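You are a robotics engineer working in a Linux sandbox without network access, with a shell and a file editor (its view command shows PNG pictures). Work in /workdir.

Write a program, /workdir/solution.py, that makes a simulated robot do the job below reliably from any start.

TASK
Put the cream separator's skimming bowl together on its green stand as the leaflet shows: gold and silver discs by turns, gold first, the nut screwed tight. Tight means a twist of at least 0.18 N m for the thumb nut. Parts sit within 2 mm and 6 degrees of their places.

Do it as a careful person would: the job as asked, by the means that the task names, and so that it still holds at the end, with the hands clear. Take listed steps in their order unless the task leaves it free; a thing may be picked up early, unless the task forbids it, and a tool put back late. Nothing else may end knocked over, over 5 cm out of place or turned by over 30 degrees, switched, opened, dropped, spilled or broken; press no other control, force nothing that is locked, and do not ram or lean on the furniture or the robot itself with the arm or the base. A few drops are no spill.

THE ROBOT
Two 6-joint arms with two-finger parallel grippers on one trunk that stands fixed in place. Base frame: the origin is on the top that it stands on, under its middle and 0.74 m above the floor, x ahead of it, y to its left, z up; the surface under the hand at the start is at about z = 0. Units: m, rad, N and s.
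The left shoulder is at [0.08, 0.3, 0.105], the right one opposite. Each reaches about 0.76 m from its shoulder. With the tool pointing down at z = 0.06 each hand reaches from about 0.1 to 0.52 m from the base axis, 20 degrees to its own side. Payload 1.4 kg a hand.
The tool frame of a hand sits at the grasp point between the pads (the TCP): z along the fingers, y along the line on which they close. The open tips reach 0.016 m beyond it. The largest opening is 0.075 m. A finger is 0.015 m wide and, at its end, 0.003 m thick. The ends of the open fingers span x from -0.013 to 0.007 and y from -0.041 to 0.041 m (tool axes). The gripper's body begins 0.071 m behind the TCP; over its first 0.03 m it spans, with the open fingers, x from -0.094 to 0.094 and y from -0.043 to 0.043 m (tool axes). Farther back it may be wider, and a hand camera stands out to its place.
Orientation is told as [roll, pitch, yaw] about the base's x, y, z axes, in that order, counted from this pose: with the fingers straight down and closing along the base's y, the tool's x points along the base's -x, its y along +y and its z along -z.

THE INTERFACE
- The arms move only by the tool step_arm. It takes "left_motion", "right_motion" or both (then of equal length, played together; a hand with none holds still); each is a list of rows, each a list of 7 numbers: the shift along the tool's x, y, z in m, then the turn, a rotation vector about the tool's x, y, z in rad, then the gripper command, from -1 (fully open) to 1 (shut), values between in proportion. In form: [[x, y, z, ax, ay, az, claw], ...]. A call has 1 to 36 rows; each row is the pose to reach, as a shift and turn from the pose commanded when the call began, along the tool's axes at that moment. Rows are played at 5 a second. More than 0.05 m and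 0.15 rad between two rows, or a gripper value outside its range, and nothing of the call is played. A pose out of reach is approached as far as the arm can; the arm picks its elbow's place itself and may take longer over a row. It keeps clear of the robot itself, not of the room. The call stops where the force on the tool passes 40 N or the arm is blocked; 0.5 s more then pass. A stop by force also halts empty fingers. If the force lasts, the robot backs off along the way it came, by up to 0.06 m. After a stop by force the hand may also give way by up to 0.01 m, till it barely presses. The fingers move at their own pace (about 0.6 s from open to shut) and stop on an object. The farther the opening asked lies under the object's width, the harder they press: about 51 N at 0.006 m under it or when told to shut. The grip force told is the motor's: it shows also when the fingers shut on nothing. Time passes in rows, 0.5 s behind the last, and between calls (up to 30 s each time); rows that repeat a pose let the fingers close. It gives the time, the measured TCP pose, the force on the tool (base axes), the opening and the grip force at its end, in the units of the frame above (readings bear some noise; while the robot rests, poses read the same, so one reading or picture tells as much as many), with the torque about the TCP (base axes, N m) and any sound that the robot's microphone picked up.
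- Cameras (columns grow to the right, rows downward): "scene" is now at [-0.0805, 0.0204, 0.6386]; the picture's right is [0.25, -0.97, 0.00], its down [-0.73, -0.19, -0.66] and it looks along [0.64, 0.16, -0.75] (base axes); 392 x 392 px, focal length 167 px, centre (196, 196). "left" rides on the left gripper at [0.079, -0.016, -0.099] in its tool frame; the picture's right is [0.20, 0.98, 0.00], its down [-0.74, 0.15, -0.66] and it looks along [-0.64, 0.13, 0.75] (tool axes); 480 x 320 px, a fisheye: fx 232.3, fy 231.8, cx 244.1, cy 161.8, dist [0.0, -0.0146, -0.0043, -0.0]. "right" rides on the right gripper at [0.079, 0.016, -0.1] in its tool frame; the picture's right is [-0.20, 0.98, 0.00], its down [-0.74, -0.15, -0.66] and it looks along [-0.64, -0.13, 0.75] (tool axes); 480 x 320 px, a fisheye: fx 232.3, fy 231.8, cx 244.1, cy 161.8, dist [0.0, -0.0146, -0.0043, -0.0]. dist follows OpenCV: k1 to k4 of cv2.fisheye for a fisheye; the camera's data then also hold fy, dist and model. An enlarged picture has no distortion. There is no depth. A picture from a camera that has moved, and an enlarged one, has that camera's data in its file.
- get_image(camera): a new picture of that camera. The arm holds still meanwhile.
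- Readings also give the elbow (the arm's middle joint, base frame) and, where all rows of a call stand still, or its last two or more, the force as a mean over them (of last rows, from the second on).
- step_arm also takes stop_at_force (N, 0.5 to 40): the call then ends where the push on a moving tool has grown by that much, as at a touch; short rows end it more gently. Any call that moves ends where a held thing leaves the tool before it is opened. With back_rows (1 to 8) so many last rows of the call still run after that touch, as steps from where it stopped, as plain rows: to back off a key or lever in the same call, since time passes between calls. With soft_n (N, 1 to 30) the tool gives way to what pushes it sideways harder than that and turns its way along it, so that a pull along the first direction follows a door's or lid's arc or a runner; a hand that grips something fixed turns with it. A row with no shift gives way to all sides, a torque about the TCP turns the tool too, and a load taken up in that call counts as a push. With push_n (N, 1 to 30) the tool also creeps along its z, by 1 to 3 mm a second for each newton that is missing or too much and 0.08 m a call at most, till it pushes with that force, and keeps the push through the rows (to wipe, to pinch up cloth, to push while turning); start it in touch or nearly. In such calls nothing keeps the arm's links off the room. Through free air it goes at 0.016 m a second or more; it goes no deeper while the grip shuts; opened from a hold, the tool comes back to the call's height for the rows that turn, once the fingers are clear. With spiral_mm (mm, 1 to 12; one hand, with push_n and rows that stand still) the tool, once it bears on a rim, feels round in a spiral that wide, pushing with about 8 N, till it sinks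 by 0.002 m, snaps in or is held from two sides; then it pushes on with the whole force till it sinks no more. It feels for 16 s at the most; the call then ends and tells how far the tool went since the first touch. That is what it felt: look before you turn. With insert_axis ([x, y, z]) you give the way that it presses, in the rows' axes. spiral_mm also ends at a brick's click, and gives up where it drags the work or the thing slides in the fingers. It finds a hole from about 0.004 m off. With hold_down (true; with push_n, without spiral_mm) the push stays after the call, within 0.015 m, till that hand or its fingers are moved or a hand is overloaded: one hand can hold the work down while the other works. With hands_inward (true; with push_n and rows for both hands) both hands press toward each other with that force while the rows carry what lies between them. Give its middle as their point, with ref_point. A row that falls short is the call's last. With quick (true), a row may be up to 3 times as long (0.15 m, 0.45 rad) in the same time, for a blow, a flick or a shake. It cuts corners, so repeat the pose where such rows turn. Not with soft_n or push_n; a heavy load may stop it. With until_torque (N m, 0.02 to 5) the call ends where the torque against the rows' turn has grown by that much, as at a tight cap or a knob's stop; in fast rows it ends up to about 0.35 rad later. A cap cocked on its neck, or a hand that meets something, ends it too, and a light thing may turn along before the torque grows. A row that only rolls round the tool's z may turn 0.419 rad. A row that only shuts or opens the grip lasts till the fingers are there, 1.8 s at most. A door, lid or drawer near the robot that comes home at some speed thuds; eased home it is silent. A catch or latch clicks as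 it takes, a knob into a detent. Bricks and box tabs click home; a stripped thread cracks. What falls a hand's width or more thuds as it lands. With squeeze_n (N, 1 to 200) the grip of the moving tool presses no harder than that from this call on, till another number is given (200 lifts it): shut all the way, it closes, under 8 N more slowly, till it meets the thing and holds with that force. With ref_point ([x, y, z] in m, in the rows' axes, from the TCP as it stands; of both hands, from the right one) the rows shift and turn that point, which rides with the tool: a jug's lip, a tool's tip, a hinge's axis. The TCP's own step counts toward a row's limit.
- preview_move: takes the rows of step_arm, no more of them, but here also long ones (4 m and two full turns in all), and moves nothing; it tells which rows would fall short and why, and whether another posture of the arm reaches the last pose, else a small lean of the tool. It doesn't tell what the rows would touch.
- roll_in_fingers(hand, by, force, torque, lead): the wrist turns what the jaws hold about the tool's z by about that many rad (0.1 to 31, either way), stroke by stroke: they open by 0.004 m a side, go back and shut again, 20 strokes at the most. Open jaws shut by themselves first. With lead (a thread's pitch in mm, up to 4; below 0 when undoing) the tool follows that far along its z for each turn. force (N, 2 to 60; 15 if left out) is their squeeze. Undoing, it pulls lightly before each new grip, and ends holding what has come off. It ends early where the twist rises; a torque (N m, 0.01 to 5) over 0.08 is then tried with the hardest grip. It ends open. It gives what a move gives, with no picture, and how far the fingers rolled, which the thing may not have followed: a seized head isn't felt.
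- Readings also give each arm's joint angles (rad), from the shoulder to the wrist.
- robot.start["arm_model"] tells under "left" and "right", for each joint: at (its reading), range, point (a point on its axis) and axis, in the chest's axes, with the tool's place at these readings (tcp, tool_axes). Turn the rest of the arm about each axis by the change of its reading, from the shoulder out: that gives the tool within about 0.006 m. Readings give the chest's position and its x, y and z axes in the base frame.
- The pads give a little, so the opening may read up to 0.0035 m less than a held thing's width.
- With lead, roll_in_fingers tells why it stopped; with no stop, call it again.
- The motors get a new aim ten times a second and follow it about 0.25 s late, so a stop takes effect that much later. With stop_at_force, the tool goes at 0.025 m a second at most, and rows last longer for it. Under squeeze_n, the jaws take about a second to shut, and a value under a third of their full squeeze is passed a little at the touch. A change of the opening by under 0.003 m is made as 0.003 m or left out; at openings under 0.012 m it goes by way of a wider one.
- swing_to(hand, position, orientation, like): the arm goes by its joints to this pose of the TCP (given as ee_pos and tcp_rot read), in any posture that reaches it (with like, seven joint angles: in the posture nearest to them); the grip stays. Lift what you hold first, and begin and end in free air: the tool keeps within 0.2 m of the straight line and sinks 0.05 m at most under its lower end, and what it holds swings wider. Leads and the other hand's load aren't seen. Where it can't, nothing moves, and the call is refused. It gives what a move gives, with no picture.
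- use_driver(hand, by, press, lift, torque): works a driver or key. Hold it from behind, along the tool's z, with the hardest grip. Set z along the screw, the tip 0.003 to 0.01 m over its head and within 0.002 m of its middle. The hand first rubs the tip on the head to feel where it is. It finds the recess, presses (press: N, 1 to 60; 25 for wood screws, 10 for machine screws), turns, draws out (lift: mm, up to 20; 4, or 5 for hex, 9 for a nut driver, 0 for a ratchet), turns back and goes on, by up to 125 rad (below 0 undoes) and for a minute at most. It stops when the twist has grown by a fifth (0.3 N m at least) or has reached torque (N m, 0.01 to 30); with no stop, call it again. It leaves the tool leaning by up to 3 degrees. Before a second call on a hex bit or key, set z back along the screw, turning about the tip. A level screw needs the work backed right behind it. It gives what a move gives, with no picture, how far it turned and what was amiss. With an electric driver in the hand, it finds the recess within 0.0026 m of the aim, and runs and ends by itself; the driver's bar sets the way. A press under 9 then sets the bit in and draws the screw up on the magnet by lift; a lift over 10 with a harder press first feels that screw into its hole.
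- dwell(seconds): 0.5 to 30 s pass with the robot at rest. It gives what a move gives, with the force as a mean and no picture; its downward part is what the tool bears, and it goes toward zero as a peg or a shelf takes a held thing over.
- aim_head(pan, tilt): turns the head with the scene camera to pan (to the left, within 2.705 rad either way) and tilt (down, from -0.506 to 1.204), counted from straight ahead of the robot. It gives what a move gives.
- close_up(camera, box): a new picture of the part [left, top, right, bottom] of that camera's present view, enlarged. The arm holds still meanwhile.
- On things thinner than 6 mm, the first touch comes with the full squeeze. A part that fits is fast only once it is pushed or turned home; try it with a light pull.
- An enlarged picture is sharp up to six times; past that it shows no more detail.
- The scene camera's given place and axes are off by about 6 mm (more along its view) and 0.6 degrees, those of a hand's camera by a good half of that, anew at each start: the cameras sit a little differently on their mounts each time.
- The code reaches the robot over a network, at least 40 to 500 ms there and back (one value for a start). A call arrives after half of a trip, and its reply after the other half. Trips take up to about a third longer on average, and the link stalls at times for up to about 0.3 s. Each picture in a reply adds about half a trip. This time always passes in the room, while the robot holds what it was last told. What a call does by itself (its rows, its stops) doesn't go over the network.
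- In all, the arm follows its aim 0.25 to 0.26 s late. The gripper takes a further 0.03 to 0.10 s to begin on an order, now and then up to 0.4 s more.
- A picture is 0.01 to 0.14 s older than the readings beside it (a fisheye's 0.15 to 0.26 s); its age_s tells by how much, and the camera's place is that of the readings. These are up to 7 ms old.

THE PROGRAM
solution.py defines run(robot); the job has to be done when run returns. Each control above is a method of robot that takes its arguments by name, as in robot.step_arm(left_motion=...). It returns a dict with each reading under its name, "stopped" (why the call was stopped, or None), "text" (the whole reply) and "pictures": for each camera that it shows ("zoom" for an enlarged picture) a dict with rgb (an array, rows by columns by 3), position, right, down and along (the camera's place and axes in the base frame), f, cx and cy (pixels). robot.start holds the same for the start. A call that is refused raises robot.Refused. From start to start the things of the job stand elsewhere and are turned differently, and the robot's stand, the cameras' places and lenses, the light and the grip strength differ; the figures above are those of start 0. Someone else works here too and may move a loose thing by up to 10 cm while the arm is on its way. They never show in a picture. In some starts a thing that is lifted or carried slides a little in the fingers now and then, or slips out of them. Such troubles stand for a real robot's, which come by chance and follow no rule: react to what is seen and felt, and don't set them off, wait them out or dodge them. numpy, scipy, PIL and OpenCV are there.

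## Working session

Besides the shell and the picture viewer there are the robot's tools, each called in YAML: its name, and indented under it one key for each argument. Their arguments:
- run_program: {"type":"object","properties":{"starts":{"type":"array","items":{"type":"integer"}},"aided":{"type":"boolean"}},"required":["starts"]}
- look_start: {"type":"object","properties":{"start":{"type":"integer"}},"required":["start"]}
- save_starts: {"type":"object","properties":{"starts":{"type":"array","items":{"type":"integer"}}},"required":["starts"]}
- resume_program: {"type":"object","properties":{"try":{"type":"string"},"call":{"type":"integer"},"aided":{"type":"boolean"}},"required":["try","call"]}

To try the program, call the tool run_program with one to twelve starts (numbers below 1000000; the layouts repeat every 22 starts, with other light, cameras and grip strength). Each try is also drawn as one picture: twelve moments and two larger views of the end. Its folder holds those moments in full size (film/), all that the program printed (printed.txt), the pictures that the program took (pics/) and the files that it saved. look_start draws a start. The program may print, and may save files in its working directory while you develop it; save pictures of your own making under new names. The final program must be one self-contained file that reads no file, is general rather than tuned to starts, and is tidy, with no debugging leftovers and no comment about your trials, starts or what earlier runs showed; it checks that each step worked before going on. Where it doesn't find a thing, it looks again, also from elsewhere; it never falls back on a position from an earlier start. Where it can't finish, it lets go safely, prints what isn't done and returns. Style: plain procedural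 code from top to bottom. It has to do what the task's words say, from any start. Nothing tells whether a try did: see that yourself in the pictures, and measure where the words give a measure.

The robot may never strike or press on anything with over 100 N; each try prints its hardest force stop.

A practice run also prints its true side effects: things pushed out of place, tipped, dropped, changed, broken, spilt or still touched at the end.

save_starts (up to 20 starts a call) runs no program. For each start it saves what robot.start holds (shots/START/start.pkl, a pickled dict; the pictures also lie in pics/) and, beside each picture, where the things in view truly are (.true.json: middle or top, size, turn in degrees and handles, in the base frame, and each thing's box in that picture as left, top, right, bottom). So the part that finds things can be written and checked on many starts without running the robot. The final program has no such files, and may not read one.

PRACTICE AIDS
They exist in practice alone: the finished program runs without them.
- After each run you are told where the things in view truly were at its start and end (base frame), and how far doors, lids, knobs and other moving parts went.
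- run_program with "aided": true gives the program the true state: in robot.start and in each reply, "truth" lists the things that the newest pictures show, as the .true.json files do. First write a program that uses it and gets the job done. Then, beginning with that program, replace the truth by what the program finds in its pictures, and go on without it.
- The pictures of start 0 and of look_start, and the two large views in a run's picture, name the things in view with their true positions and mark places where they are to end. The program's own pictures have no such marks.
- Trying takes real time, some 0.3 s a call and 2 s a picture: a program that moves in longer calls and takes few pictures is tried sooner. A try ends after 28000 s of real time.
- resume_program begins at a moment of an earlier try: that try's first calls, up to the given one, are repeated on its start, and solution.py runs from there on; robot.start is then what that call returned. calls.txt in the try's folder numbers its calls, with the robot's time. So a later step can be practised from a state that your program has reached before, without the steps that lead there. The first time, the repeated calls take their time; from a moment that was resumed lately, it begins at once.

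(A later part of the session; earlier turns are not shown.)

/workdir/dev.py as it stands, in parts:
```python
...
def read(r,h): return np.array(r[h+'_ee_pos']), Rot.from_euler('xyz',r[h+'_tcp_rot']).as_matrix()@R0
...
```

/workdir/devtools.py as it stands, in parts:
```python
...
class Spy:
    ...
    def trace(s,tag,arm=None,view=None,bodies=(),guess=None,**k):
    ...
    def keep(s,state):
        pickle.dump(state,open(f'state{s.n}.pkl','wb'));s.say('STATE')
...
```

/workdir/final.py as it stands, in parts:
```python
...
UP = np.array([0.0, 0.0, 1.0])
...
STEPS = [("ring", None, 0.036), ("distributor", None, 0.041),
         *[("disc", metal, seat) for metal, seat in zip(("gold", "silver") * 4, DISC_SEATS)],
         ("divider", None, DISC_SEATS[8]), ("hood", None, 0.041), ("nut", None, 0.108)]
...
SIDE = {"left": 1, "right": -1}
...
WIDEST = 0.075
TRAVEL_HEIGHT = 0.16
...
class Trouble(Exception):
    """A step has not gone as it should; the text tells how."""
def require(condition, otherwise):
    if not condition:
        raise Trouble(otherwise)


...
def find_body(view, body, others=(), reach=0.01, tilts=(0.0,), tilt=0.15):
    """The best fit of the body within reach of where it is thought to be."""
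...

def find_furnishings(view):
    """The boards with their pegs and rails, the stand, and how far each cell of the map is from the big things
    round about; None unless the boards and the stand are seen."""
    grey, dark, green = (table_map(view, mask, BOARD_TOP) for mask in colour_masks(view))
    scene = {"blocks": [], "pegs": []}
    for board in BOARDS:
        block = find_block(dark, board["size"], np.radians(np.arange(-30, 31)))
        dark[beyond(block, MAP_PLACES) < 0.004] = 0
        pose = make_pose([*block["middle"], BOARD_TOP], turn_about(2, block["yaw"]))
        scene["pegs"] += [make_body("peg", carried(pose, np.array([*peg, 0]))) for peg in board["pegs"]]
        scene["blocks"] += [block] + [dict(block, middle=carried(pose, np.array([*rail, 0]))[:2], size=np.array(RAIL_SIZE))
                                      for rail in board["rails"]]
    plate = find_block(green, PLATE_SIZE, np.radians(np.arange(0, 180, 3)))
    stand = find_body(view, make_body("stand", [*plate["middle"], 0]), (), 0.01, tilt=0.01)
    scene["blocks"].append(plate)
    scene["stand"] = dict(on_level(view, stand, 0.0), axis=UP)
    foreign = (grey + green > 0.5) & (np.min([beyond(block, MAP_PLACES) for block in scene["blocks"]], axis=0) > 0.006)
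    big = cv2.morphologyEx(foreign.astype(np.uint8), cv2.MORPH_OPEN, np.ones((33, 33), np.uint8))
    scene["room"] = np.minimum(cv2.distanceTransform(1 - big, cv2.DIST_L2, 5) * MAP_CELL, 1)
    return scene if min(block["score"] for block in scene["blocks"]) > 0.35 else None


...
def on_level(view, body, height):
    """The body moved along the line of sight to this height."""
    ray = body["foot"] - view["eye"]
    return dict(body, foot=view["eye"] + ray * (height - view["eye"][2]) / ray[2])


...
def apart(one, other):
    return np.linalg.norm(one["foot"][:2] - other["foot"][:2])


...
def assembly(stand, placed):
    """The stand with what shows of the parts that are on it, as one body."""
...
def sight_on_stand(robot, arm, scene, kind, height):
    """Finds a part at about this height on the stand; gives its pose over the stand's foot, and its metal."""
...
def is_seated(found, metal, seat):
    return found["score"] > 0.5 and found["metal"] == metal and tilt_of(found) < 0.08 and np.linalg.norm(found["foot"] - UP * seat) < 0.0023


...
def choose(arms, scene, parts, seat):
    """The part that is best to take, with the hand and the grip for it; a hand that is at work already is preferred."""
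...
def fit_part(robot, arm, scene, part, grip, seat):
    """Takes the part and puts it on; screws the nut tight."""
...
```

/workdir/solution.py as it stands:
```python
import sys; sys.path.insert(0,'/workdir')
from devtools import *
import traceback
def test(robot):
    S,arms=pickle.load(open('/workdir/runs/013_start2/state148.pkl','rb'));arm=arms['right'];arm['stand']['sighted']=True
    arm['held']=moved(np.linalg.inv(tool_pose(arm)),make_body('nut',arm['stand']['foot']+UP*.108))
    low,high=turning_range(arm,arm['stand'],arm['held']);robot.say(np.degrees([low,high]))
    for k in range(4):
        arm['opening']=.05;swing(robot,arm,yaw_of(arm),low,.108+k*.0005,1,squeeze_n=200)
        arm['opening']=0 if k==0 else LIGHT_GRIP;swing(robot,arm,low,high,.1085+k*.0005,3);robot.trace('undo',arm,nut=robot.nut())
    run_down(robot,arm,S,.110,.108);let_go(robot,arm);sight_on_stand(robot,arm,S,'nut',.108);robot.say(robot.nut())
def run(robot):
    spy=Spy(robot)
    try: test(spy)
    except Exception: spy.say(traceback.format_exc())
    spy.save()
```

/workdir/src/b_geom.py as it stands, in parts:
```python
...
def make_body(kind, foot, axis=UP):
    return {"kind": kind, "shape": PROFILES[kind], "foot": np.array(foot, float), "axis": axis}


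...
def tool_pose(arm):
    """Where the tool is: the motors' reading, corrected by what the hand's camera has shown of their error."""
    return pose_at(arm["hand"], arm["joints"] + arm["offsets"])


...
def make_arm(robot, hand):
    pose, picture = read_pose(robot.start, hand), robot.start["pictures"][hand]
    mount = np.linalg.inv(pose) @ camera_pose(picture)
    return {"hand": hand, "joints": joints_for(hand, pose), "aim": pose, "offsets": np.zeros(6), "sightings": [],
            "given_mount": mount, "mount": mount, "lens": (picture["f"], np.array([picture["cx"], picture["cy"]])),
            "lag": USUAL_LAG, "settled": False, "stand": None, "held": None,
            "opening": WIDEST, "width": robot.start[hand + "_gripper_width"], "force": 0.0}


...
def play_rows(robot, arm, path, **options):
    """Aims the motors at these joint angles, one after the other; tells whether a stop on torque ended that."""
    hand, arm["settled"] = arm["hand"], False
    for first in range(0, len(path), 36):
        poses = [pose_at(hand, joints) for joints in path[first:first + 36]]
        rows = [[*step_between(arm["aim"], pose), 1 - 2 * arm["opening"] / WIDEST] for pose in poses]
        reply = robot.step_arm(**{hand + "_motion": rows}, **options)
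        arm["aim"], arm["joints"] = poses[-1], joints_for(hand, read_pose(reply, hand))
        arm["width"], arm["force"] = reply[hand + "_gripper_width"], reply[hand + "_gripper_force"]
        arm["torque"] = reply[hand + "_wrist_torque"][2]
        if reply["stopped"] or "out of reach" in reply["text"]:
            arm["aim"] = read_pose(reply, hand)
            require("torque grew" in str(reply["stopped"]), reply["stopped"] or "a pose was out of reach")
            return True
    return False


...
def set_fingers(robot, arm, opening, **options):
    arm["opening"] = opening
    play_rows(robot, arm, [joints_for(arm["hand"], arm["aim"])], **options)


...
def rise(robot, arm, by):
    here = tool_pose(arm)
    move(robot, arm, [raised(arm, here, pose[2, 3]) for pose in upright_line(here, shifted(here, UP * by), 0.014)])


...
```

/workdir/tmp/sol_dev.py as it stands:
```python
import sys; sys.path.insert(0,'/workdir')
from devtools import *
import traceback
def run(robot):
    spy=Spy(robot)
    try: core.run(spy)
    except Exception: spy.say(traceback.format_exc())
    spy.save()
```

```bash
cd /workdir; cat src/g_steps.py src/h_run.py
```

```text
# ---------------------------------------------------------------- taking a part and putting it on

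# How each kind of part goes on: the heights at which it is lined up, each with the miss allowed there, the height of
# its hole, the height by which that is threaded, and how far over its seat it is let go.
FITS = {
    "ring": {"stops": ((OVER_SPINDLE, 0.006), (0.053, 0.001)), "hole": 0.0, "threaded": None, "drop": 0.006},
    "distributor": {"stops": ((OVER_SPINDLE, 0.0015),), "hole": 0.013, "threaded": 0.098, "drop": 0.005},
    "disc": {"stops": ((OVER_SPINDLE, 0.005), (0.094, 0.0018)), "hole": 0.014, "threaded": None, "drop": 0.009},
    "divider": {"stops": ((OVER_SPINDLE, 0.005), (0.096, 0.0015)), "hole": 0.014, "threaded": None, "drop": 0.003},
    "hood": {"stops": ((OVER_SPINDLE, 0.004), (0.085, 0.0012)), "hole": 0.06, "threaded": None, "drop": -0.002},
    "nut": {"stops": ((OVER_SPINDLE - 0.002, 0.0012),), "hole": 0.0, "threaded": None, "drop": 0.0},
}


def height_of(kind):
    return max(z for _, z, _ in PROFILES[kind]) * 1e-3


def assembly(stand, placed):
    """The stand with what shows of the parts that are on it, as one body."""
    kinds, gap = [kind for kind, _ in placed], [(np.nan, np.nan, 0)]
    shown = placed[kinds.index("hood"):] if "hood" in kinds else placed[1:-1][:1] + placed[-1:]
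    shape = list(PROFILES["stand"])
    for kind, height in shown:
        shape += gap + [(r, z + height * 1e3, weight) for r, z, weight in PROFILES[kind]]
    discs = [height * 1e3 for kind, height in placed if kind in ("disc", "divider")]
    if len(discs) > 1 and "hood" not in kinds:
        shape += gap + [(0, discs[0], 0), (26.9, discs[0], 0), (26.9, discs[-1], 0), (0, discs[-1], 0)]
    return dict(stand, shape=shape)


def holds(arm, kind):
    """Whether the fingers are closed on something as wide as this kind of part."""
    width = GRIPS[kind]["width"]
    return max(0.0015, width - 0.0045) < arm["width"] < width + 0.002 and arm["force"] > 5


def shut_on(robot, arm, kind, squeeze):
    set_fingers(robot, arm, 0.0, squeeze_n=squeeze)
    if not holds(arm, kind):
        set_fingers(robot, arm, 0.0)
    trace("shut", arm)  #dev
    require(holds(arm, kind), f"the fingers missed the {kind}")


def sight_part(robot, arm, scene, part, guess, reach):
    """Finds the part with the hand's camera, and gives its pose."""
    view = look(robot, arm, [guess], 12 + reach * 1500)
    others = [dict(other, foot=other["foot"] + guess["foot"] - part["foot"]) for other in scene["parts"]
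              if other is not part and apart(other, part) < 0.1]
    found = find_body(view, guess, others, reach, (0, 0.2) if reach > 0.012 else (0,))
    trace("sight", arm, view, [found], guess=guess)  #dev
    require(found["score"] > 0.5 and metal_of(view, found) == part["metal"], f"the {part['kind']} is not where it was")
    return learn_offsets(arm, found, (*part["foot"][:2], part["foot"][2] if tilt_of(part) == 0 else None))


def take(robot, arm, scene, part, grip):
    """Comes down on the part and grips it."""
    kind, rules = part["kind"], GRIPS[part["kind"]]
    hover = max(0.045, height_of(kind) + 0.018 - grip[2], SPINDLE_TOP * (apart(part, scene["stand"]) < 0.03) - part["foot"][2])
    arm["opening"] = rules["opening"]
    travel(robot, arm, raised(arm, shifted(grip_pose(part, grip), UP * hover), 0.0))
    found = sight_part(robot, arm, scene, part, part, 0.03)
    require(np.linalg.norm(found["axis"] - part["axis"]) < 0.15, f"the {kind} does not lie as it did")
    above, near = (shifted(grip_pose(found, grip), UP * height) for height in (hover, 0.012))
    settle_at(robot, arm, near, [raised(arm, pose, 0.0) for pose in [above] + upright_line(above, near, 0.02)[:-1]])
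    for looks_left in (3, 2, 1, 0):
        found = sight_part(robot, arm, scene, part, found, 0.006)
        goal = grip_pose(found, grip)
        miss = (goal - tool_pose(arm))[:2, 3]
        trace("miss", arm, miss=miss * 1e3)  #dev
        if np.linalg.norm(miss) < 0.002 or not looks_left:
            break
        settle_at(robot, arm, shifted(goal, UP * 0.012))
    goal = shifted(goal, -UP * 0.003 * (grip[2] > -0.004 and kind == "disc"))
    move(robot, arm, upright_line(tool_pose(arm), goal, 0.006))
    trace("down", arm, err=step_between(goal, tool_pose(arm)) * 1e3)  #dev
    shut_on(robot, arm, kind, rules["squeeze"])
    held = dict(moved(np.linalg.inv(tool_pose(arm)), found), source=part)
    arm["held"] = dict(held, foot=held["foot"] * [1, 0, 1] + [0, grip[3], 0])


def sight_both(robot, arm, scene):
    """Finds the held part and the stand in one picture, and gives both."""
    kind, reach = arm["held"]["kind"], 0.008 if arm["stand"]["sighted"] else 0.03
    require(holds(arm, kind), f"the {kind} slipped out")
    guess = assembly(arm["stand"], scene["placed"])
    view = look(robot, arm, [moved(tool_pose(arm), arm["held"]), guess], 6 + reach * 700)
    part = find_body(view, moved(tool_pose(arm), arm["held"]), [guess], 0.006)
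    if part["score"] < 0.55:
        part = max(part, find_body(view, moved(tool_pose(arm), arm["held"]), [guess], 0.015, (0, 0.25)), key=lambda fit: fit["score"])
    stand = find_body(view, guess, [part], reach, tilt=0.05)
    if stand["score"] < 0.55:
        stand = max(stand, find_body(view, guess, [part], 0.03, tilt=0.05), key=lambda fit: fit["score"])
    trace("both", arm, view, [part, stand], guess=guess)  #dev
    require(part["score"] > 0.42, f"the {kind} is not to be seen in the fingers")
    arm["held"], arm["stand"]["sighted"] = moved(np.linalg.inv(tool_pose(arm)), part), False
    require(stand["score"] > 0.42, "the stand is not where it was")
    stand = learn_offsets(arm, stand, (*scene["stand"]["foot"][:2], 0.0))
    return moved(tool_pose(arm), arm["held"]), stand


def line_up(robot, arm, scene, yaw, height, tolerance):
    """Brings the held part in line with the spindle at this height."""
    hole = FITS[arm["held"]["kind"]]["hole"]
    for looks in range(8):
        part, stand = sight_both(robot, arm, scene)
        meeting = min(height + hole, SPINDLE_TOP)
        arm["stand"] = dict(stand, foot=stand["foot"] + (stand["axis"] - UP) * meeting, axis=UP, sighted=True)
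        miss = part["foot"] + (part["axis"] - UP) * hole - arm["stand"]["foot"]
        trace("line up", arm, miss=miss * 1e3, tilt=np.degrees(part["axis"][:2]), foot=arm["held"]["foot"] * 1e3)  #dev
        slack = 1 + 0.2 * max(0, looks - 2)
        if np.linalg.norm(miss[:2]) < tolerance * slack and tilt_of(part) < 0.035 * slack:
            return
        goal = placing_pose(arm["held"], arm["stand"], yaw, height)
        require(joint_room(arm, shifted(goal, 0.007 * UP)) > 0, f"the {part['kind']} has turned in the fingers")
        settle_at(robot, arm, goal)
    raise Trouble(f"the {part['kind']} does not come in line with the spindle")


def bring(robot, arm, scene, lowest):
    """Lifts the held part, carries it to the spindle and lines it up; gives the yaw that it goes on with."""
    rise(robot, arm, 0.04)
    require(holds(arm, arm["held"]["kind"]), f"the {arm['held']['kind']} slipped out")
    yaw, _ = plan_placing(arm, scene, arm["held"], lowest)
    for height, tolerance in FITS[arm["held"]["kind"]]["stops"]:
        goal = placing_pose(arm["held"], arm["stand"], yaw, height)
        if height > SPINDLE_TOP:
            goal = raised(arm, goal, goal[2, 3] + (0.002 if arm["stand"]["sighted"] else 0.012))
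            travel(robot, arm, goal, goal[2, 3])
        else:
            settle_at(robot, arm, goal, upright_line(tool_pose(arm), goal, 0.012)[:-1])
        line_up(robot, arm, scene, yaw, height, tolerance)
    return yaw


def lower(robot, arm, yaw, height, stride):
    """Takes the held part straight down to this height; where it bears on an edge, feels round for the way in."""
    goal = placing_pose(arm["held"], arm["stand"], yaw, height)
    move(robot, arm, upright_line(tool_pose(arm), goal, stride))
    trace("lowered", arm, err=(tool_pose(arm) - goal)[:3, 3] * 1e3)  #dev
    for radius in (0.003, 0.006):
        if tool_pose(arm)[2, 3] > goal[2, 3] + 0.005:
            circle = [shifted(goal, radius * np.array([np.cos(a), np.sin(a), 0])) for a in np.linspace(0, 2 * np.pi, 9)]
            move(robot, arm, circle + [goal])
            trace("wiggled", arm, err=(tool_pose(arm) - goal)[:3, 3] * 1e3)  #dev
    require(tool_pose(arm)[2, 3] < goal[2, 3] + 0.012, f"the {arm['held']['kind']} does not go down")


def let_go(robot, arm):
    set_fingers(robot, arm, min(WIDEST, GRIPS[arm["held"]["kind"]]["width"] + 0.01))
    arm["held"] = None
    rise(robot, arm, 0.04)


def put_on(robot, arm, scene, seat):
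    """Takes the held part down the spindle, to its seat or a little over it."""
    rules = FITS[arm["held"]["kind"]]
    yaw = bring(robot, arm, scene, seat + rules["drop"])
    if rules["threaded"]:
        lower(robot, arm, yaw, rules["threaded"], 0.005)
    lower(robot, arm, yaw, seat + rules["drop"], 0.007)


def sight_on_stand(robot, arm, scene, kind, height):
    """Finds a part at about this height on the stand; gives its pose over the stand's foot, and its metal."""
    stand = assembly(arm["stand"], scene["placed"])
    view = look(robot, arm, [stand, make_body(kind, stand["foot"] + UP * height)], 12)
    both = find_body(view, assembly(arm["stand"], scene["placed"] + [(kind, height)]), (), 0.008, tilt=0.05)
    part = make_body(kind, both["foot"] + both["axis"] * height, both["axis"])
    stand = refine_body(view, dict(stand, foot=both["foot"], axis=both["axis"]), [part], 0.002, 0.02)
    part = refine_body(view, part, [stand])
    if part["score"] < 0.55:
        guesses = [dict(part, foot=stand["foot"] + stand["axis"] * z) for z in np.arange(height, SPINDLE_TOP, 0.015)]
        part = max([part] + [find_body(view, guess, [stand], 0.012, (0, 0.2)) for guess in guesses], key=lambda fit: fit["score"])
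    to_stand = np.linalg.inv(make_pose(stand["foot"], frame_about(stand["axis"], [1, 0, 0])))
    found = moved(to_stand, part)
    if kind == "nut":
        # The distance of so small a part is uncertain; the spindle that it is on tells it.
        ray = unit(found["foot"] + UP * 0.007 - carried(to_stand, view["eye"]))
        found["foot"] = found["foot"] - ray * np.clip(found["foot"][:2] @ ray[:2] / (ray[:2] @ ray[:2]), -0.005, 0.005)
    trace("on stand", arm, view, [part, stand], foot=(found["foot"] - UP * height) * 1e3, tilt=np.degrees(found["axis"][:2]), metal=str(metal_of(view, part)))  #dev
    return dict(found, metal=metal_of(view, part))


def is_seated(found, metal, seat):
    return found["score"] > 0.5 and found["metal"] == metal and tilt_of(found) < 0.08 and np.linalg.norm(found["foot"] - UP * seat) < 0.0023


# ---------------------------------------------------------------- screwing the nut on

# A light grip, which slips before it does harm; the rise in torque that ends a stroke; and the reading that the nut
# is tightened to, which holds the 0.18 N m asked for, the wrist's friction and a good margin.
LIGHT_GRIP = 0.0265
RUNNING_TORQUE = 0.2
TIGHT_READING = 0.5


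def yaw_of(arm):
    pose = tool_pose(arm)
    return np.arctan2(-pose[0, 1], pose[1, 1])


def swing(robot, arm, start, end, height, wait=0, **options):
    """After waiting some rows for the fingers, swings the hand about the spindle; tells whether the torque ended that."""
    yaws = [start] * wait + list(np.linspace(start, end, int(abs(end - start) / 0.26) + 2)[1:])
    return move(robot, arm, [placing_pose(arm["held"], arm["stand"], yaw, height) for yaw in yaws], 0.1, quick=True, **options)


def start_nut(robot, arm, scene, seat):
    """Sets the held nut on the spindle's tip and gives it a first turn."""
    yaw = bring(robot, arm, scene, seat)
    move(robot, arm, upright_line(tool_pose(arm), placing_pose(arm["held"], arm["stand"], yaw, THREAD_TOP - 0.005), 0.005))
    require(is_seated(sight_on_stand(robot, arm, scene, "nut", THREAD_TOP), None, THREAD_TOP), "the nut does not sit on the thread")
    swing(robot, arm, yaw, turning_range(arm, arm["stand"], arm["held"])[0], THREAD_TOP - 0.004, until_torque=RUNNING_TORQUE)


def run_down(robot, arm, scene, height, seat):
    """Turns the nut down the thread stroke by stroke, looking how far it has come, and tightens it on its seat."""
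    (low, high), stops = turning_range(arm, arm["stand"], arm["held"]), 0
    for stroke in range(int(16 * np.pi / max(high - low, 0.5)) + 6):
        arm["opening"] = 0.05
        swing(robot, arm, yaw_of(arm), high, height, 1, squeeze_n=200)
        arm["opening"] = LIGHT_GRIP
        stopped = swing(robot, arm, high, low, height - 0.001, 2, until_torque=RUNNING_TORQUE)
        require(holds(arm, "nut"), "the nut is not between the fingers")
        height = max(seat, height - THREAD_PITCH * (high - yaw_of(arm)) / (2 * np.pi))
        trace("stroke", arm, height=height * 1e3, yaw=np.degrees(yaw_of(arm)), nut=robot.nut())  #dev
        if stopped or stroke % 5 == 2 or height == seat:
            nut = sight_on_stand(robot, arm, scene, "nut", height)
            height = nut["foot"][2] if nut["score"] > 0.5 else height
        if height < seat + (0.0012 if stopped else 0.0001) and tighten(robot, arm, (low + high) / 2, seat):
            return
        stops = stops + 1 if stopped and yaw_of(arm) > high - 0.6 else 0
        require(stops < 4, "the nut jams on the thread")
    raise Trouble("the nut does not run down")


def tighten(robot, arm, middle, seat):
    """Turns the nut on in small steps with the hardest grip; tells whether it has stood the full torque."""
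    yaw, arm["opening"] = middle + 0.35, 0.05
    swing(robot, arm, yaw_of(arm), yaw, seat, 1)
    shut_on(robot, arm, "nut", 200)
    torque, firm = 0.0, 0
    while firm < 2 and yaw > middle - 0.45:
        yaw -= np.clip((TIGHT_READING - torque) / 6 + 0.01, 0.01, 0.08)
        move(robot, arm, [placing_pose(arm["held"], arm["stand"], yaw, seat)])
        torque = arm["torque"]
        firm += torque > TIGHT_READING
        trace("tighten", arm, aim=np.degrees(yaw), yaw=np.degrees(yaw_of(arm)), nut=robot.nut())  #dev
    return firm > 0


# ---------------------------------------------------------------- the job

def set_down(robot, arm, scene):
    """Puts the held part down on the nearest free, level spot."""
    held, choices = arm["held"], []
    things = [thing for thing in scene["parts"] if thing is not held["source"]] + scene["pegs"] + [scene["stand"]]
    for x, y in itertools.product(np.arange(0.2, 0.5, 0.02), np.arange(-0.34, 0.35, 0.02)):
        spot = resting(scene, make_body(held["kind"], [x, y, 0]))
        free = min([abs(beyond(block, spot["foot"][:2])) for block in scene["blocks"]] + [room_at(scene, spot["foot"]) - 0.03]
                   + [apart(thing, spot) - radius_of(thing) - 0.01 for thing in things]) - radius_of(held)
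        goal = placing_pose(held, spot, outward_yaw(arm, spot["foot"]), -0.001)
        room = min(joint_room(arm, goal), joint_room(arm, shifted(goal, UP * 0.05)))
        choices.append((min(free / 0.03, room / 0.2, 1) - np.linalg.norm((goal - tool_pose(arm))[:2, 3]), goal))
    goal = max(choices, key=lambda choice: choice[0])[1]
    travel(robot, arm, shifted(goal, UP * 0.04), OVER_SPINDLE + 0.04)
    move(robot, arm, upright_line(tool_pose(arm), goal, 0.006))
    let_go(robot, arm)


def over_stand(arm):
    """The height of the held part if it is on the spindle or over it, else None."""
    part = moved(tool_pose(arm), arm["held"])
    return part["foot"][2] if apart(part, arm["stand"]) < 0.03 else None


def free_hand(robot, arm, scene):
    """Leaves the hand empty and above the work, whatever it was doing. A nut that is on its thread stays there."""
    if arm["held"] is not None and holds(arm, arm["held"]["kind"]):
        height = over_stand(arm)
        if height is None or arm["held"]["kind"] != "nut" or height > THREAD_TOP - 0.001:
            rise(robot, arm, 0.02 if height is None else max(0.0, OVER_SPINDLE + 0.005 - height))
            set_down(robot, arm, scene)
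            return
    arm["held"] = None
    set_fingers(robot, arm, min(WIDEST, max(arm["opening"], arm["width"] + 0.012)))
    rise(robot, arm, 0.04 * (tool_pose(arm)[2, 3] < TRAVEL_HEIGHT))


def inspect(robot, arm, scene, kind, seat):
    """Looks at the stand afresh, from a little to one side."""
    yaw = outward_yaw(arm, arm["stand"]["foot"]) + 0.3 * SIDE[arm["hand"]]
    arm["opening"] = WIDEST
    travel(robot, arm, raised(arm, make_pose(arm["stand"]["foot"] + UP * OVER_SPINDLE, tool_axes(yaw, 0.3)), 0.0))
    return sight_on_stand(robot, arm, scene, kind, seat)


def find_parts(robot, arms, scene, kind, metal):
    """The parts of this sort; where none is known, looks with the head and then with the hands."""
    if not parts_like(scene, kind, metal):
        survey(robot, arms, scene)
    if not parts_like(scene, kind, metal):
        search_from_above(robot, arms, scene, kind, metal)
    require(parts_like(scene, kind, metal), f"no {metal + ' ' if metal else ''}{kind} is to be found")
    return parts_like(scene, kind, metal)


def choose(arms, scene, parts, seat):
    """The part that is best to take, with the hand and the grip for it; a hand that is at work already is preferred."""
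    kind = parts[0]["kind"]
    plans = [(*plan_grip(arm, scene, part, seat + FITS[kind]["drop"]), arm, part) for part in parts for arm in arms]
    grip, merit, arm, part = max(plans, key=lambda plan: plan[1] + 0.2 * (tool_pose(plan[2])[0, 3] > 0.3))
    trace("PART", arm, kind=f"{kind} {part['metal']}", foot=part["foot"] * 1e3, tilt=np.degrees(tilt_of(part)), grip=np.r_[np.degrees(grip[:2]), np.array(grip[2:]) * 1e3] if grip else 0, merit=merit)  #dev
    require(grip, f"the {kind} is out of reach")
    return arm, part, grip


def fit_part(robot, arm, scene, part, grip, seat):
    """Takes the part and puts it on; screws the nut tight."""
    take(robot, arm, scene, part, grip)
    if part["kind"] != "nut":
        put_on(robot, arm, scene, seat)
    elif apart(part, scene["stand"]) < 0.01:
        run_down(robot, arm, scene, part["foot"][2], seat)
    else:
        start_nut(robot, arm, scene, seat)
        run_down(robot, arm, scene, THREAD_TOP, seat)
    let_go(robot, arm)


def do_step(robot, arms, scene, kind, metal, seat):
    """Gets one part onto its seat; after a mishap, looks where it has got to and tries anew."""
    astray = []
    for _ in range(7):
        arm, part, grip = choose(arms, scene, astray or find_parts(robot, arms, scene, kind, metal), seat)
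        keep((scene, arms))  #dev
        park(robot, arms[arm is arms[0]])
        try:
            fit_part(robot, arm, scene, part, grip, seat)
            found, finished = sight_on_stand(robot, arm, scene, kind, seat), True
        except (Trouble, robot.Refused) as trouble:
            print(f"Trying again: {trouble}")
            trace("TROUBLE", arm, text=str(trouble))  #dev
            near_stand = astray or arm["held"] is not None and apart(moved(tool_pose(arm), arm["held"]), arm["stand"]) < 0.08
            free_hand(robot, arm, scene)
            found, finished = {"score": 0.0} if near_stand else None, False
        if found and not is_seated(found, metal, seat):
            found = inspect(robot, arm, scene, kind, seat)
        if found and is_seated(found, metal, seat) and (finished or kind != "nut"):
            scene["parts"] = [other for other in scene["parts"] if other is not part]
            return
        scene["failures"].append((arm["hand"], part, grip[0]))
        on_stand = found and found["score"] > 0.55 and found["metal"] == metal and found["foot"][2] > seat - 0.002
        astray = [dict(found, foot=found["foot"] + scene["stand"]["foot"])] if on_stand else []
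        scene["parts"] = [other for other in scene["parts"] if astray and other is not part]
    raise Trouble(f"the {kind} does not go on")


def run(robot):
    arms, scene = [make_arm(robot, hand) for hand in SIDE], {"placed": [], "parts": [], "failures": []}
    try:
        for arm in arms:
            calibrate_camera(robot, arm)
            park(robot, arm)
        for kind, metal, seat in STEPS:
            do_step(robot, arms, scene, kind, metal, seat)
            scene["placed"].append((kind, seat))
        print("The bowl is together and its nut is tight.")
    except (Trouble, robot.Refused) as trouble:
        print(f"Stopped: {trouble}. Not on yet:", ", ".join(kind for kind, _, _ in STEPS[len(scene["placed"]):]))
    for arm in arms:
        park(robot, arm)
```

```bash
cd /workdir; cat devtools.py; cat lg.sh; cat show.py; ls runs | tail -30; nproc; free -g
```

```text
import json,glob,pickle,time
import numpy as np, cv2
import core
from core import *
KIND={'plain disc':'disc','studded disc':'disc','dividing disc':'divider','distributor':'distributor','bowl hood':'hood','thumb nut':'nut','rubber ring':'ring','bowl stand':'stand'}
def truth_of(s):
    T={}
    for f in glob.glob(f'/workdir/shots/{s}/pics/*.true.json'):
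        j=json.load(open(f));j=j['things'] if isinstance(j,dict) else j
        for o in j: T[(o['name'],tuple(o['centre']))]=o
    return list(T.values())
PEGS={'disc board':[(x,y) for x in(-.09,0,.09) for y in(-.045,.045)],'hood board':[(x,.086) for x in(-.09,0,.09)]}
def scene_from_truth(T):
    S=dict(parts=[],pegs=[],blocks=[],walls=[])
    for o in T:
        if o['name'] in PEGS:
            a=np.radians(o['yaw']+90);R=turn_about(2,a);c=np.array([*o['centre'][:2],BOARD_TOP])
            S['blocks'].append(dict(middle=c[:2],yaw=a,size=np.array([o['size'][1],o['size'][0],BOARD_TOP])))
            S['pegs']+=[make_body('peg',c+R@[*p,0]) for p in PEGS[o['name']]]
            if o['name']=='hood board':
                for y in(-.016,.008): S['blocks'].append(dict(middle=(c+R@[-.09,y,0])[:2],yaw=a,size=np.array([.085,.006,.017])))
    boards=[b for b in S['blocks'] if b['size'][0]>.2]
    for o in T:
        if o['name']=='bowl stand':
            S['stand']=make_body('stand',[*o['centre'][:2],0]);S['blocks'].append(dict(middle=np.array(o['centre'][:2]),yaw=np.radians(o['yaw']),size=np.array([.15,.11,.01])))
        elif o['name'] in KIND:
            k=KIND[o['name']];H=max(p[1] for p in PROFILES[k])*1e-3;c=np.array(o['centre']);ax=UP
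            if o['tilt']>2:
                best=None
                for b in boards:
                    R=turn_about(2,b['yaw'])[:2,:2];l=(c[:2]-b['middle'])@R;e=np.abs(l)-b['size'][:2]/2
                    d=np.sign(l)*(np.maximum(e,0) if (e>0).all() else (e==e.max()))
                    if best is None or abs(e.max())<best[0]: best=abs(e.max()),unit(R@d)
                t=np.radians(o['tilt']);ax=np.array([*(best[1]*np.sin(t)),np.cos(t)])
            b=make_body(k,c-ax*H/2,ax);b['colour']={'plain disc':'silver','studded disc':'gold'}.get(o['name']);b['name']=o['name']
            low=b['foot'][2]-PROFILES[k][1][0]*1e-3*np.sin(tilt_of(b));lv=np.array([0,.008,.017 if k=='ring' else .018])
            b['foot'][2]+=lv[np.abs(lv-low).argmin()]-low
            S['parts'].append(b)
    return S
def draw(view,bodies,scale=2):
    im=cv2.resize(view["rgb"],None,fx=scale,fy=scale,interpolation=cv2.INTER_CUBIC)
    for b in bodies:
        for u in edges_in_view(view,b,[o for o in bodies if o is not b],2.5)[1]:
            cv2.circle(im,tuple(int(round(x)) for x in ((u+.5)*scale-.5)*16),16,(0,255,255),-1,cv2.LINE_AA,4)
    cv2.putText(im,' '.join('%.2f'%b.get('score',0) for b in bodies),(5,30),0,1.1,(255,0,255),3)
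    return im
def montage(ims,cols,path,size=None):
    size=size or max(i.shape[0] for i in ims)
    ims=[cv2.resize(i,(size,size),interpolation=cv2.INTER_AREA) for i in ims]
    ims+=[ims[0]*0]*(-len(ims)%cols)
    cv2.imwrite(path,np.vstack([np.hstack(ims[k:k+cols]) for k in range(0,len(ims),cols)])[...,::-1])

class Spy:
    """logs every call"""
    def __init__(s,robot):
        s.r=robot;s.start=robot.start;s.Refused=robot.Refused;s.calls=[];s.views=[];s.n=0;s.last=robot.start;s.truth=robot.start.get('truth');s.pic=None
        s.f=open('log.txt','w');core.trace=s.trace;core.snap=s.snap;core.keep=s.keep;s.t0=time.process_time()
    def __getattr__(s,name):
        def call(**k):
            r=getattr(s.r,name)(**k);s.n+=1
            s.calls.append((name,k,{a:b for a,b in r.items() if a!='pictures'}))
            if 'clock' in r and name!='close_up': s.last=r
            if r.get('truth'): s.truth=r['truth']
            if r.get('stopped'): s.say('STOPPED',r['stopped'])
            if 'out of reach' in r['text'] and name!='preview_move': s.say('REACH',[l for l in r['text'].splitlines() if 'out of reach' in l])
            extra=[l for l in r['text'].splitlines() if not l.startswith(('clock','left','right','chest','head','pictures','truth','zoom')) and l.strip()]
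            if extra and name!='close_up': s.say('TEXT',' | '.join(extra)[:300])
            return r
        return call
    def say(s,*a): print(f"[{s.n} {s.last.get('clock')}]",*a,file=s.f,flush=True)
    def trace(s,tag,arm=None,view=None,bodies=(),guess=None,**k):
        o=[tag]
        if tag in('PART','TROUBLE'): s.save(False)
        if arm:
            h=arm['hand'];o+=[h[0].upper()]
            if view is None:
                o+=['w%.1f g%.0f'%(arm['width']*1e3,arm['force']),'F',s.last.get(h+'_contact_force'),'lag',np.round((arm['aim']-pose_at(h,arm['joints']))[:3,3]*1e3,1)]
        for b in bodies if tag!='parts' or len(bodies)!=14 else ():o+=[b['kind'],'%.2f'%b.get('score',0)]
        if guess is not None: o+=['d',np.round((bodies[-1]['foot']-guess['foot'])*1e3,1),'ax',np.round(np.degrees(bodies[-1]['axis'][:2]),1)]
        for a,b in k.items(): o+=[a,np.round(b,1) if not isinstance(b,str) else b]
        if view is not None:
            o.insert(0,f'v{len(s.views)}')
            s.views.append(dict(tag=tag,n=s.n,view={a:view[a] for a in('rgb','f','centre','eye','axes')},bodies=[{a:c for a,c in b.items() if a not in('source','info')} for b in bodies],guess=guess,truth=s.truth,arm=arm and {a:arm[a] for a in('hand','joints','offsets','mount','aim','width')}))
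        s.say(*o)
    def snap(s,robot,arm,bodies,tag):
        if getattr(s,'snaps',True): s.trace(tag,arm,look(robot,arm,bodies),bodies)
    def nut(s):
        t={o['name']:o for o in s.truth or []};n=t.get('thumb nut',{});return str((n.get('foot_top_z'),n.get('yaw'),s.last.get('left_wrist_torque',[0]*3)[2],s.last.get('right_wrist_torque',[0]*3)[2]))
    def keep(s,state):
        pickle.dump(state,open(f'state{s.n}.pkl','wb'));s.say('STATE')
    def save(s,end=True):
        if not end: return
        s.say('cpu',round(time.process_time()-s.t0,1))
        pickle.dump(dict(calls=s.calls,views=s.views),open('log.pkl','wb'))
def review(e):
    v=e['view'];w=make_view(dict(rgb=v['rgb'],f=v['f'],cx=v['centre'][0]+.5,cy=v['centre'][1]+.5),make_pose(v['eye'],v['axes']));return w
def which_layout(robot):
    p=[o['centre'][:2] for o in robot.start['truth'] if o['name']=='bowl stand'][0]
    return min(range(20),key=lambda s:np.linalg.norm(np.array([o['centre'][:2] for o in truth_of(s) if o['name']=='bowl stand'][0])-p))
#!/bin/bash
# lg.sh run [grep pattern]
grep -v -E "STATE|TEXT stopped" runs/$1/log.txt | grep -E "${2:-.}" | sed -E 's/ F \[[^]]*\]//; s/  +/ /g; s/\[ /[/g; s/ \]/]/g' | cut -c1-${3:-170}
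# show.py run_dir idx-spec [cols size plain]
import sys; from devtools import *
L=pickle.load(open(f'runs/{sys.argv[1]}'+'/log.pkl','rb'))['views'];idx=[]
for p in sys.argv[2].split(','):
    a=p.split('-');idx+=list(range(int(a[0]),min(len(L),int(a[-1])+1)))
cols=int(sys.argv[3]) if len(sys.argv)>3 else 5;size=int(sys.argv[4]) if len(sys.argv)>4 else 320
ims=[]
for i in idx:
    e=L[i];im=draw(review(e),[] if len(sys.argv)>5 else e['bodies']);cv2.putText(im,f"{i} {e['tag']}",(5,im.shape[0]-15),0,1.3,(255,255,0),3);ims.append(im)
montage(ims,cols,'tmp/a.png',size)
006_start2
007_start2
008_start0
008_start2
009_start2
009_start4
010_start2
010_start7
011_start2
012_start2
012_start7
013_start1
013_start10
013_start11
013_start12
013_start15
013_start2
013_start4
013_start5
013_start6
013_start7
013_start8
013_start9
014_start12
014_start9
015_start2
016_start2
017_start1
017_start15
018_start2
2
               total        used        free      shared  buff/cache   available
Mem:               3           0           3           0           0           3
Swap:              0           0           0
```

View /workdir/start0/pics/000_scene.png

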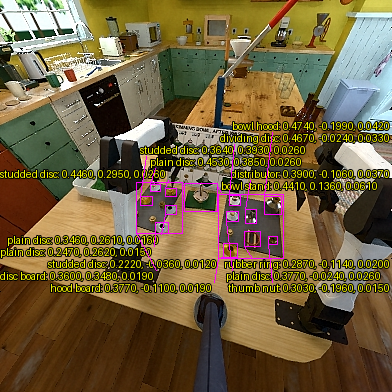

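```bash
cd /workdir; cp -r src tmp/src_bak_$(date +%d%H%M); python - <<'E'
import re
p='src/h_run.py';s=open(p).read()
i=s.index('def do_step');s=s[:i]+'''def again(action, *arguments):
    """Does something that a mishap may cut short, beginning anew up to twice."""
    for tries_left in (2, 1, 0):
        try:
            return action(*arguments)
        except Trouble as trouble:
            trace("TROUBLE", text=f"in {action.__name__}: {trouble}")  #dev
            require(tries_left, str(trouble))


def do_step(robot, arms, scene, kind, metal, seat):
    """Gets one part onto its seat; after a mishap, looks where it has got to and tries anew."""
    astray = []
    for _ in range(7):
        arm, part, grip = choose(arms, scene, astray or again(find_parts, robot, arms, scene, kind, metal), seat)
        keep((scene, arms))  #dev
        again(park, robot, arms[arm is arms[0]])
        try:
            fit_part(robot, arm, scene, part, grip, seat)
            found, finished = sight_on_stand(robot, arm, scene, kind, seat), True
        except Trouble as trouble:
            print(f"Trying again: {trouble}")
            trace("TROUBLE", arm, text=str(trouble))  #dev
            near_stand = apart({"foot": tool_pose(arm)[:3, 3]}, arm["stand"]) < 0.1
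            again(free_hand, robot, arm, scene)
            found, finished = {"score": 0.0} if near_stand or astray else None, False
        if found and not is_seated(found, metal, seat):
            found = again(inspect, robot, arm, scene, kind, seat)
        if found and is_seated(found, metal, seat) and (finished or kind != "nut"):
            scene["parts"] = [other for other in scene["parts"] if other is not part]
            return
        scene["failures"].append((arm["hand"], part, grip[0]))
        on_stand = found and found["score"] > 0.55 and found["metal"] == metal and found["foot"][2] > seat - 0.002
        astray = [dict(found, foot=found["foot"] + scene["stand"]["foot"])] if on_stand else []
        scene["parts"] = [other for other in scene["parts"] if astray and other is not part]
    raise Trouble(f"the {kind} does not go on")


def run(robot):
    arms, scene = [make_arm(robot, hand) for hand in SIDE], {"placed": [], "parts": [], "failures": []}
    try:
        for arm in arms:
            again(calibrate_camera, robot, arm)
            again(park, robot, arm)
        for kind, metal, seat in STEPS:
            do_step(robot, arms, scene, kind, metal, seat)
            scene["placed"].append((kind, seat))
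        print("The bowl is together and its nut is tight.")
    except (Trouble, robot.Refused) as trouble:
        print(f"Stopped: {trouble}. Not done:", ", ".join(kind for kind, _, _ in STEPS[len(scene["placed"]):]))
    for arm in arms:
        try:
            again(free_hand, robot, arm, scene)
            again(park, robot, arm)
        except Trouble as trouble:
            print(f"The {arm['hand']} hand could not be taken aside: {trouble}")
'''
s=s.replace('''    set_fingers(robot, arm, min(WIDEST, max(arm["opening"], arm["width"] + 0.012)))
    rise(robot, arm, 0.04 * (tool_pose(arm)[2, 3] < TRAVEL_HEIGHT))
''','''    if tool_pose(arm)[2, 3] < TRAVEL_HEIGHT:
        set_fingers(robot, arm, min(WIDEST, max(arm["opening"], arm["width"] + 0.012)))
        rise(robot, arm, 0.04)
''')
open(p,'w').write(s)
p='src/b_geom.py';s=open(p).read()
s=s.replace('''        reply = robot.step_arm(**{hand + "_motion": rows}, **options)
''','''        try:
            reply = robot.step_arm(**{hand + "_motion": rows}, **options)
        except robot.Refused as refusal:
            raise Trouble(str(refusal)) from refusal
''')
s=s.replace('''"width": robot.start[hand + "_gripper_width"], "force": 0.0}''','''"width": robot.start[hand + "_gripper_width"], "force": 0.0, "torque": 0.0}''')
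open(p,'w').write(s)
p='src/e_survey.py';s=open(p).read()
s=s.replace('def find_furnishings(view):','def find_furnishings(view, placed):')
s=s.replace('''find_body(view, make_body("stand", [*plate["middle"], 0]), (), 0.01, tilt=0.01)''','''find_body(view, assembly(make_body("stand", [*plate["middle"], 0]), placed), (), 0.01, tilt=0.01)''')
s=s.replace('''dict(on_level(view, stand, 0.0), axis=UP)''','''make_body("stand", on_level(view, stand, 0.0)["foot"])''')
s=s.replace('find_furnishings(view)\n','find_furnishings(view, scene["placed"])\n')
open(p,'w').write(s)
E
python build.py; python -c "import core, final"; python -m pyflakes final.py 2>&1 | head; grep -n "TEXT" runs/017_start1/log.txt | head -5; cat runs/017_start1/calls.txt | head -5;  tail -3 runs/017_start1/calls.txt
```

```text
python3.13: No module named pyflakes
217:[269 560.1] TEXT stopped in row 21 (left hand): the torque grew by the amount asked; the commanded pose is now the measured one
222:[273 570.0] TEXT stopped in row 14 (left hand): the torque grew by the amount asked; the commanded pose is now the measured one
225:[274 575.0] TEXT stopped in row 16 (left hand): the torque grew by the amount asked; the commanded pose is now the measured one
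1 0.1 s close_up
2 3.0 s step_arm
3 3.1 s close_up
4 6.6 s step_arm
5 6.8 s close_up
347 690.1 s close_up
348 690.4 s close_up
349 690.7 s close_up
```

```bash
cd /workdir; cp tmp/sol_dev.py solution.py
```

```text
(no output)
```

run_program:
  starts: [30,34]
  aided: true

```text
start 30: the program ran to its end; ended at 676 s after 313 calls; force stops 0; side effects: none; picture: runs/019_start30/film.png
truly, at the start (base frame, m): bowl stand middle [0.381, 0.042, 0.061], turned -110.0 degrees; rubber ring middle [0.287, -0.205, 0.02], turned -90.0 degrees; distributor middle [0.382, -0.205, 0.037], turned -90.0 degrees; studded disc middle [0.222, 0.309, 0.014], turned 117.0 degrees; plain disc middle [0.364, 0.205, 0.026], turned -45.0 degrees; studded disc middle [0.454, 0.212, 0.026], turned -5.0 degrees; plain disc middle [0.275, 0.198, 0.026], turned 35.0 degrees; studded disc middle [0.219, -0.086, 0.012], turned -52.0 degrees; plain disc middle [0.447, 0.302, 0.026], turned 115.0 degrees; studded disc middle [0.357, 0.295, 0.026], turned 155.0 degrees; plain disc middle [0.376, -0.115, 0.026], turned -170.0 degrees; dividing disc middle [0.466, -0.115, 0.033], turned -90.0 degrees; bowl hood middle [0.474, -0.314, 0.042], turned 111.0 degrees; thumb nut middle [0.347, -0.286, 0.015], turned -90.0 degrees; disc board middle [0.361, 0.25, 0.019], turned -85.0 degrees; hood board middle [0.377, -0.201, 0.019], turned -90.0 degrees
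truly, at the end (base frame, m): bowl stand middle [0.381, 0.042, 0.061], turned -110.0 degrees; rubber ring middle [0.38, 0.042, 0.038], turned -102.0 degrees; studded disc middle [0.381, 0.043, 0.073], turned 61.0 degrees; plain disc middle [0.381, 0.042, 0.055], turned -68.0 degrees; studded disc middle [0.381, 0.042, 0.052], turned -32.0 degrees; plain disc middle [0.381, 0.042, 0.069], turned 6.0 degrees; plain disc middle [0.381, 0.043, 0.062], turned 65.0 degrees; studded disc middle [0.38, 0.043, 0.059], turned 117.0 degrees; dividing disc middle [0.38, 0.042, 0.087], turned 3.0 degrees; bowl hood middle [0.381, 0.043, 0.074], turned 98.0 degrees; thumb nut middle [0.381, 0.042, 0.115], turned -74.0 degrees; green t-shirt middle [0.442, 0.518, 0.038], its own corners (two of the hem, then the upper outer ends) [[0.372, 0.519, 0.006], [0.429, 0.518, 0.005], [0.469, 0.424, 0.005], [0.382, 0.6, 0.009]], the middle of its top edge [0.534, 0.512, 0.006], 21% lying open; wash pan middle [0.435, 0.515, 0.038], turned -90.0 degrees; disc board middle [0.361, 0.25, 0.019], turned -85.0 degrees; hood board middle [0.377, -0.201, 0.019], turned -90.0 degrees
Trying again: the ring is not where it was
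Trying again: stopped in row 3 (left hand): the held thing left the tool; the commanded pose is now the measured one
The bowl is together and its nut is tight.

start 34: the program ran to its end; ended at 597 s after 299 calls; force stops 0; side effects: none; picture: runs/019_start34/film.png
truly, at the start (base frame, m): bowl stand middle [0.392, 0.014, 0.061], turned -23.0 degrees; rubber ring middle [0.287, -0.214, 0.02], turned -90.0 degrees; distributor middle [0.382, -0.214, 0.037], turned -90.0 degrees; studded disc middle [0.243, 0.332, 0.014], turned -5.0 degrees; plain disc middle [0.371, 0.215, 0.026], turned -50.0 degrees; studded disc middle [0.461, 0.215, 0.026], turned -10.0 degrees; plain disc middle [0.281, 0.214, 0.026], turned 30.0 degrees; studded disc middle [0.229, -0.035, 0.008], turned -115.0 degrees; plain disc middle [0.5, 0.311, 0.016], turned -63.0 degrees; studded disc middle [0.371, 0.305, 0.026], turned 150.0 degrees; plain disc middle [0.377, -0.124, 0.026], turned -170.0 degrees; dividing disc middle [0.467, -0.124, 0.033], turned -90.0 degrees; bowl hood middle [0.495, -0.234, 0.042], turned 140.0 degrees; thumb nut middle [0.329, -0.286, 0.015], turned -147.0 degrees; disc board middle [0.371, 0.26, 0.019], turned -90.0 degrees; hood board middle [0.377, -0.21, 0.019], turned -90.0 degrees
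truly, at the end (base frame, m): bowl stand middle [0.393, 0.015, 0.061], turned -23.0 degrees; rubber ring middle [0.393, 0.014, 0.038], turned -69.0 degrees; studded disc middle [0.393, 0.015, 0.066], turned -156.0 degrees; plain disc middle [0.394, 0.015, 0.055], turned -76.0 degrees; studded disc middle [0.393, 0.015, 0.052], turned -40.0 degrees; plain disc middle [0.393, 0.015, 0.069], turned -17.0 degrees; plain disc middle [0.394, 0.016, 0.076], turned -144.0 degrees; studded disc middle [0.393, 0.016, 0.059], turned 98.0 degrees; dividing disc middle [0.393, 0.016, 0.087], turned -65.0 degrees; bowl hood middle [0.393, 0.015, 0.074], turned 171.0 degrees; thumb nut middle [0.393, 0.015, 0.115], turned -115.0 degrees; green t-shirt middle [0.442, 0.518, 0.038], its own corners (two of the hem, then the upper outer ends) [[0.372, 0.519, 0.006], [0.429, 0.518, 0.005], [0.469, 0.424, 0.005], [0.382, 0.6, 0.009]], the middle of its top edge [0.534, 0.512, 0.006], 21% lying open; wash pan middle [0.435, 0.515, 0.038], turned -90.0 degrees; disc board middle [0.371, 0.26, 0.019], turned -90.0 degrees; hood board middle [0.376, -0.21, 0.019], turned -90.0 degrees
The bowl is together and its nut is tight.
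```

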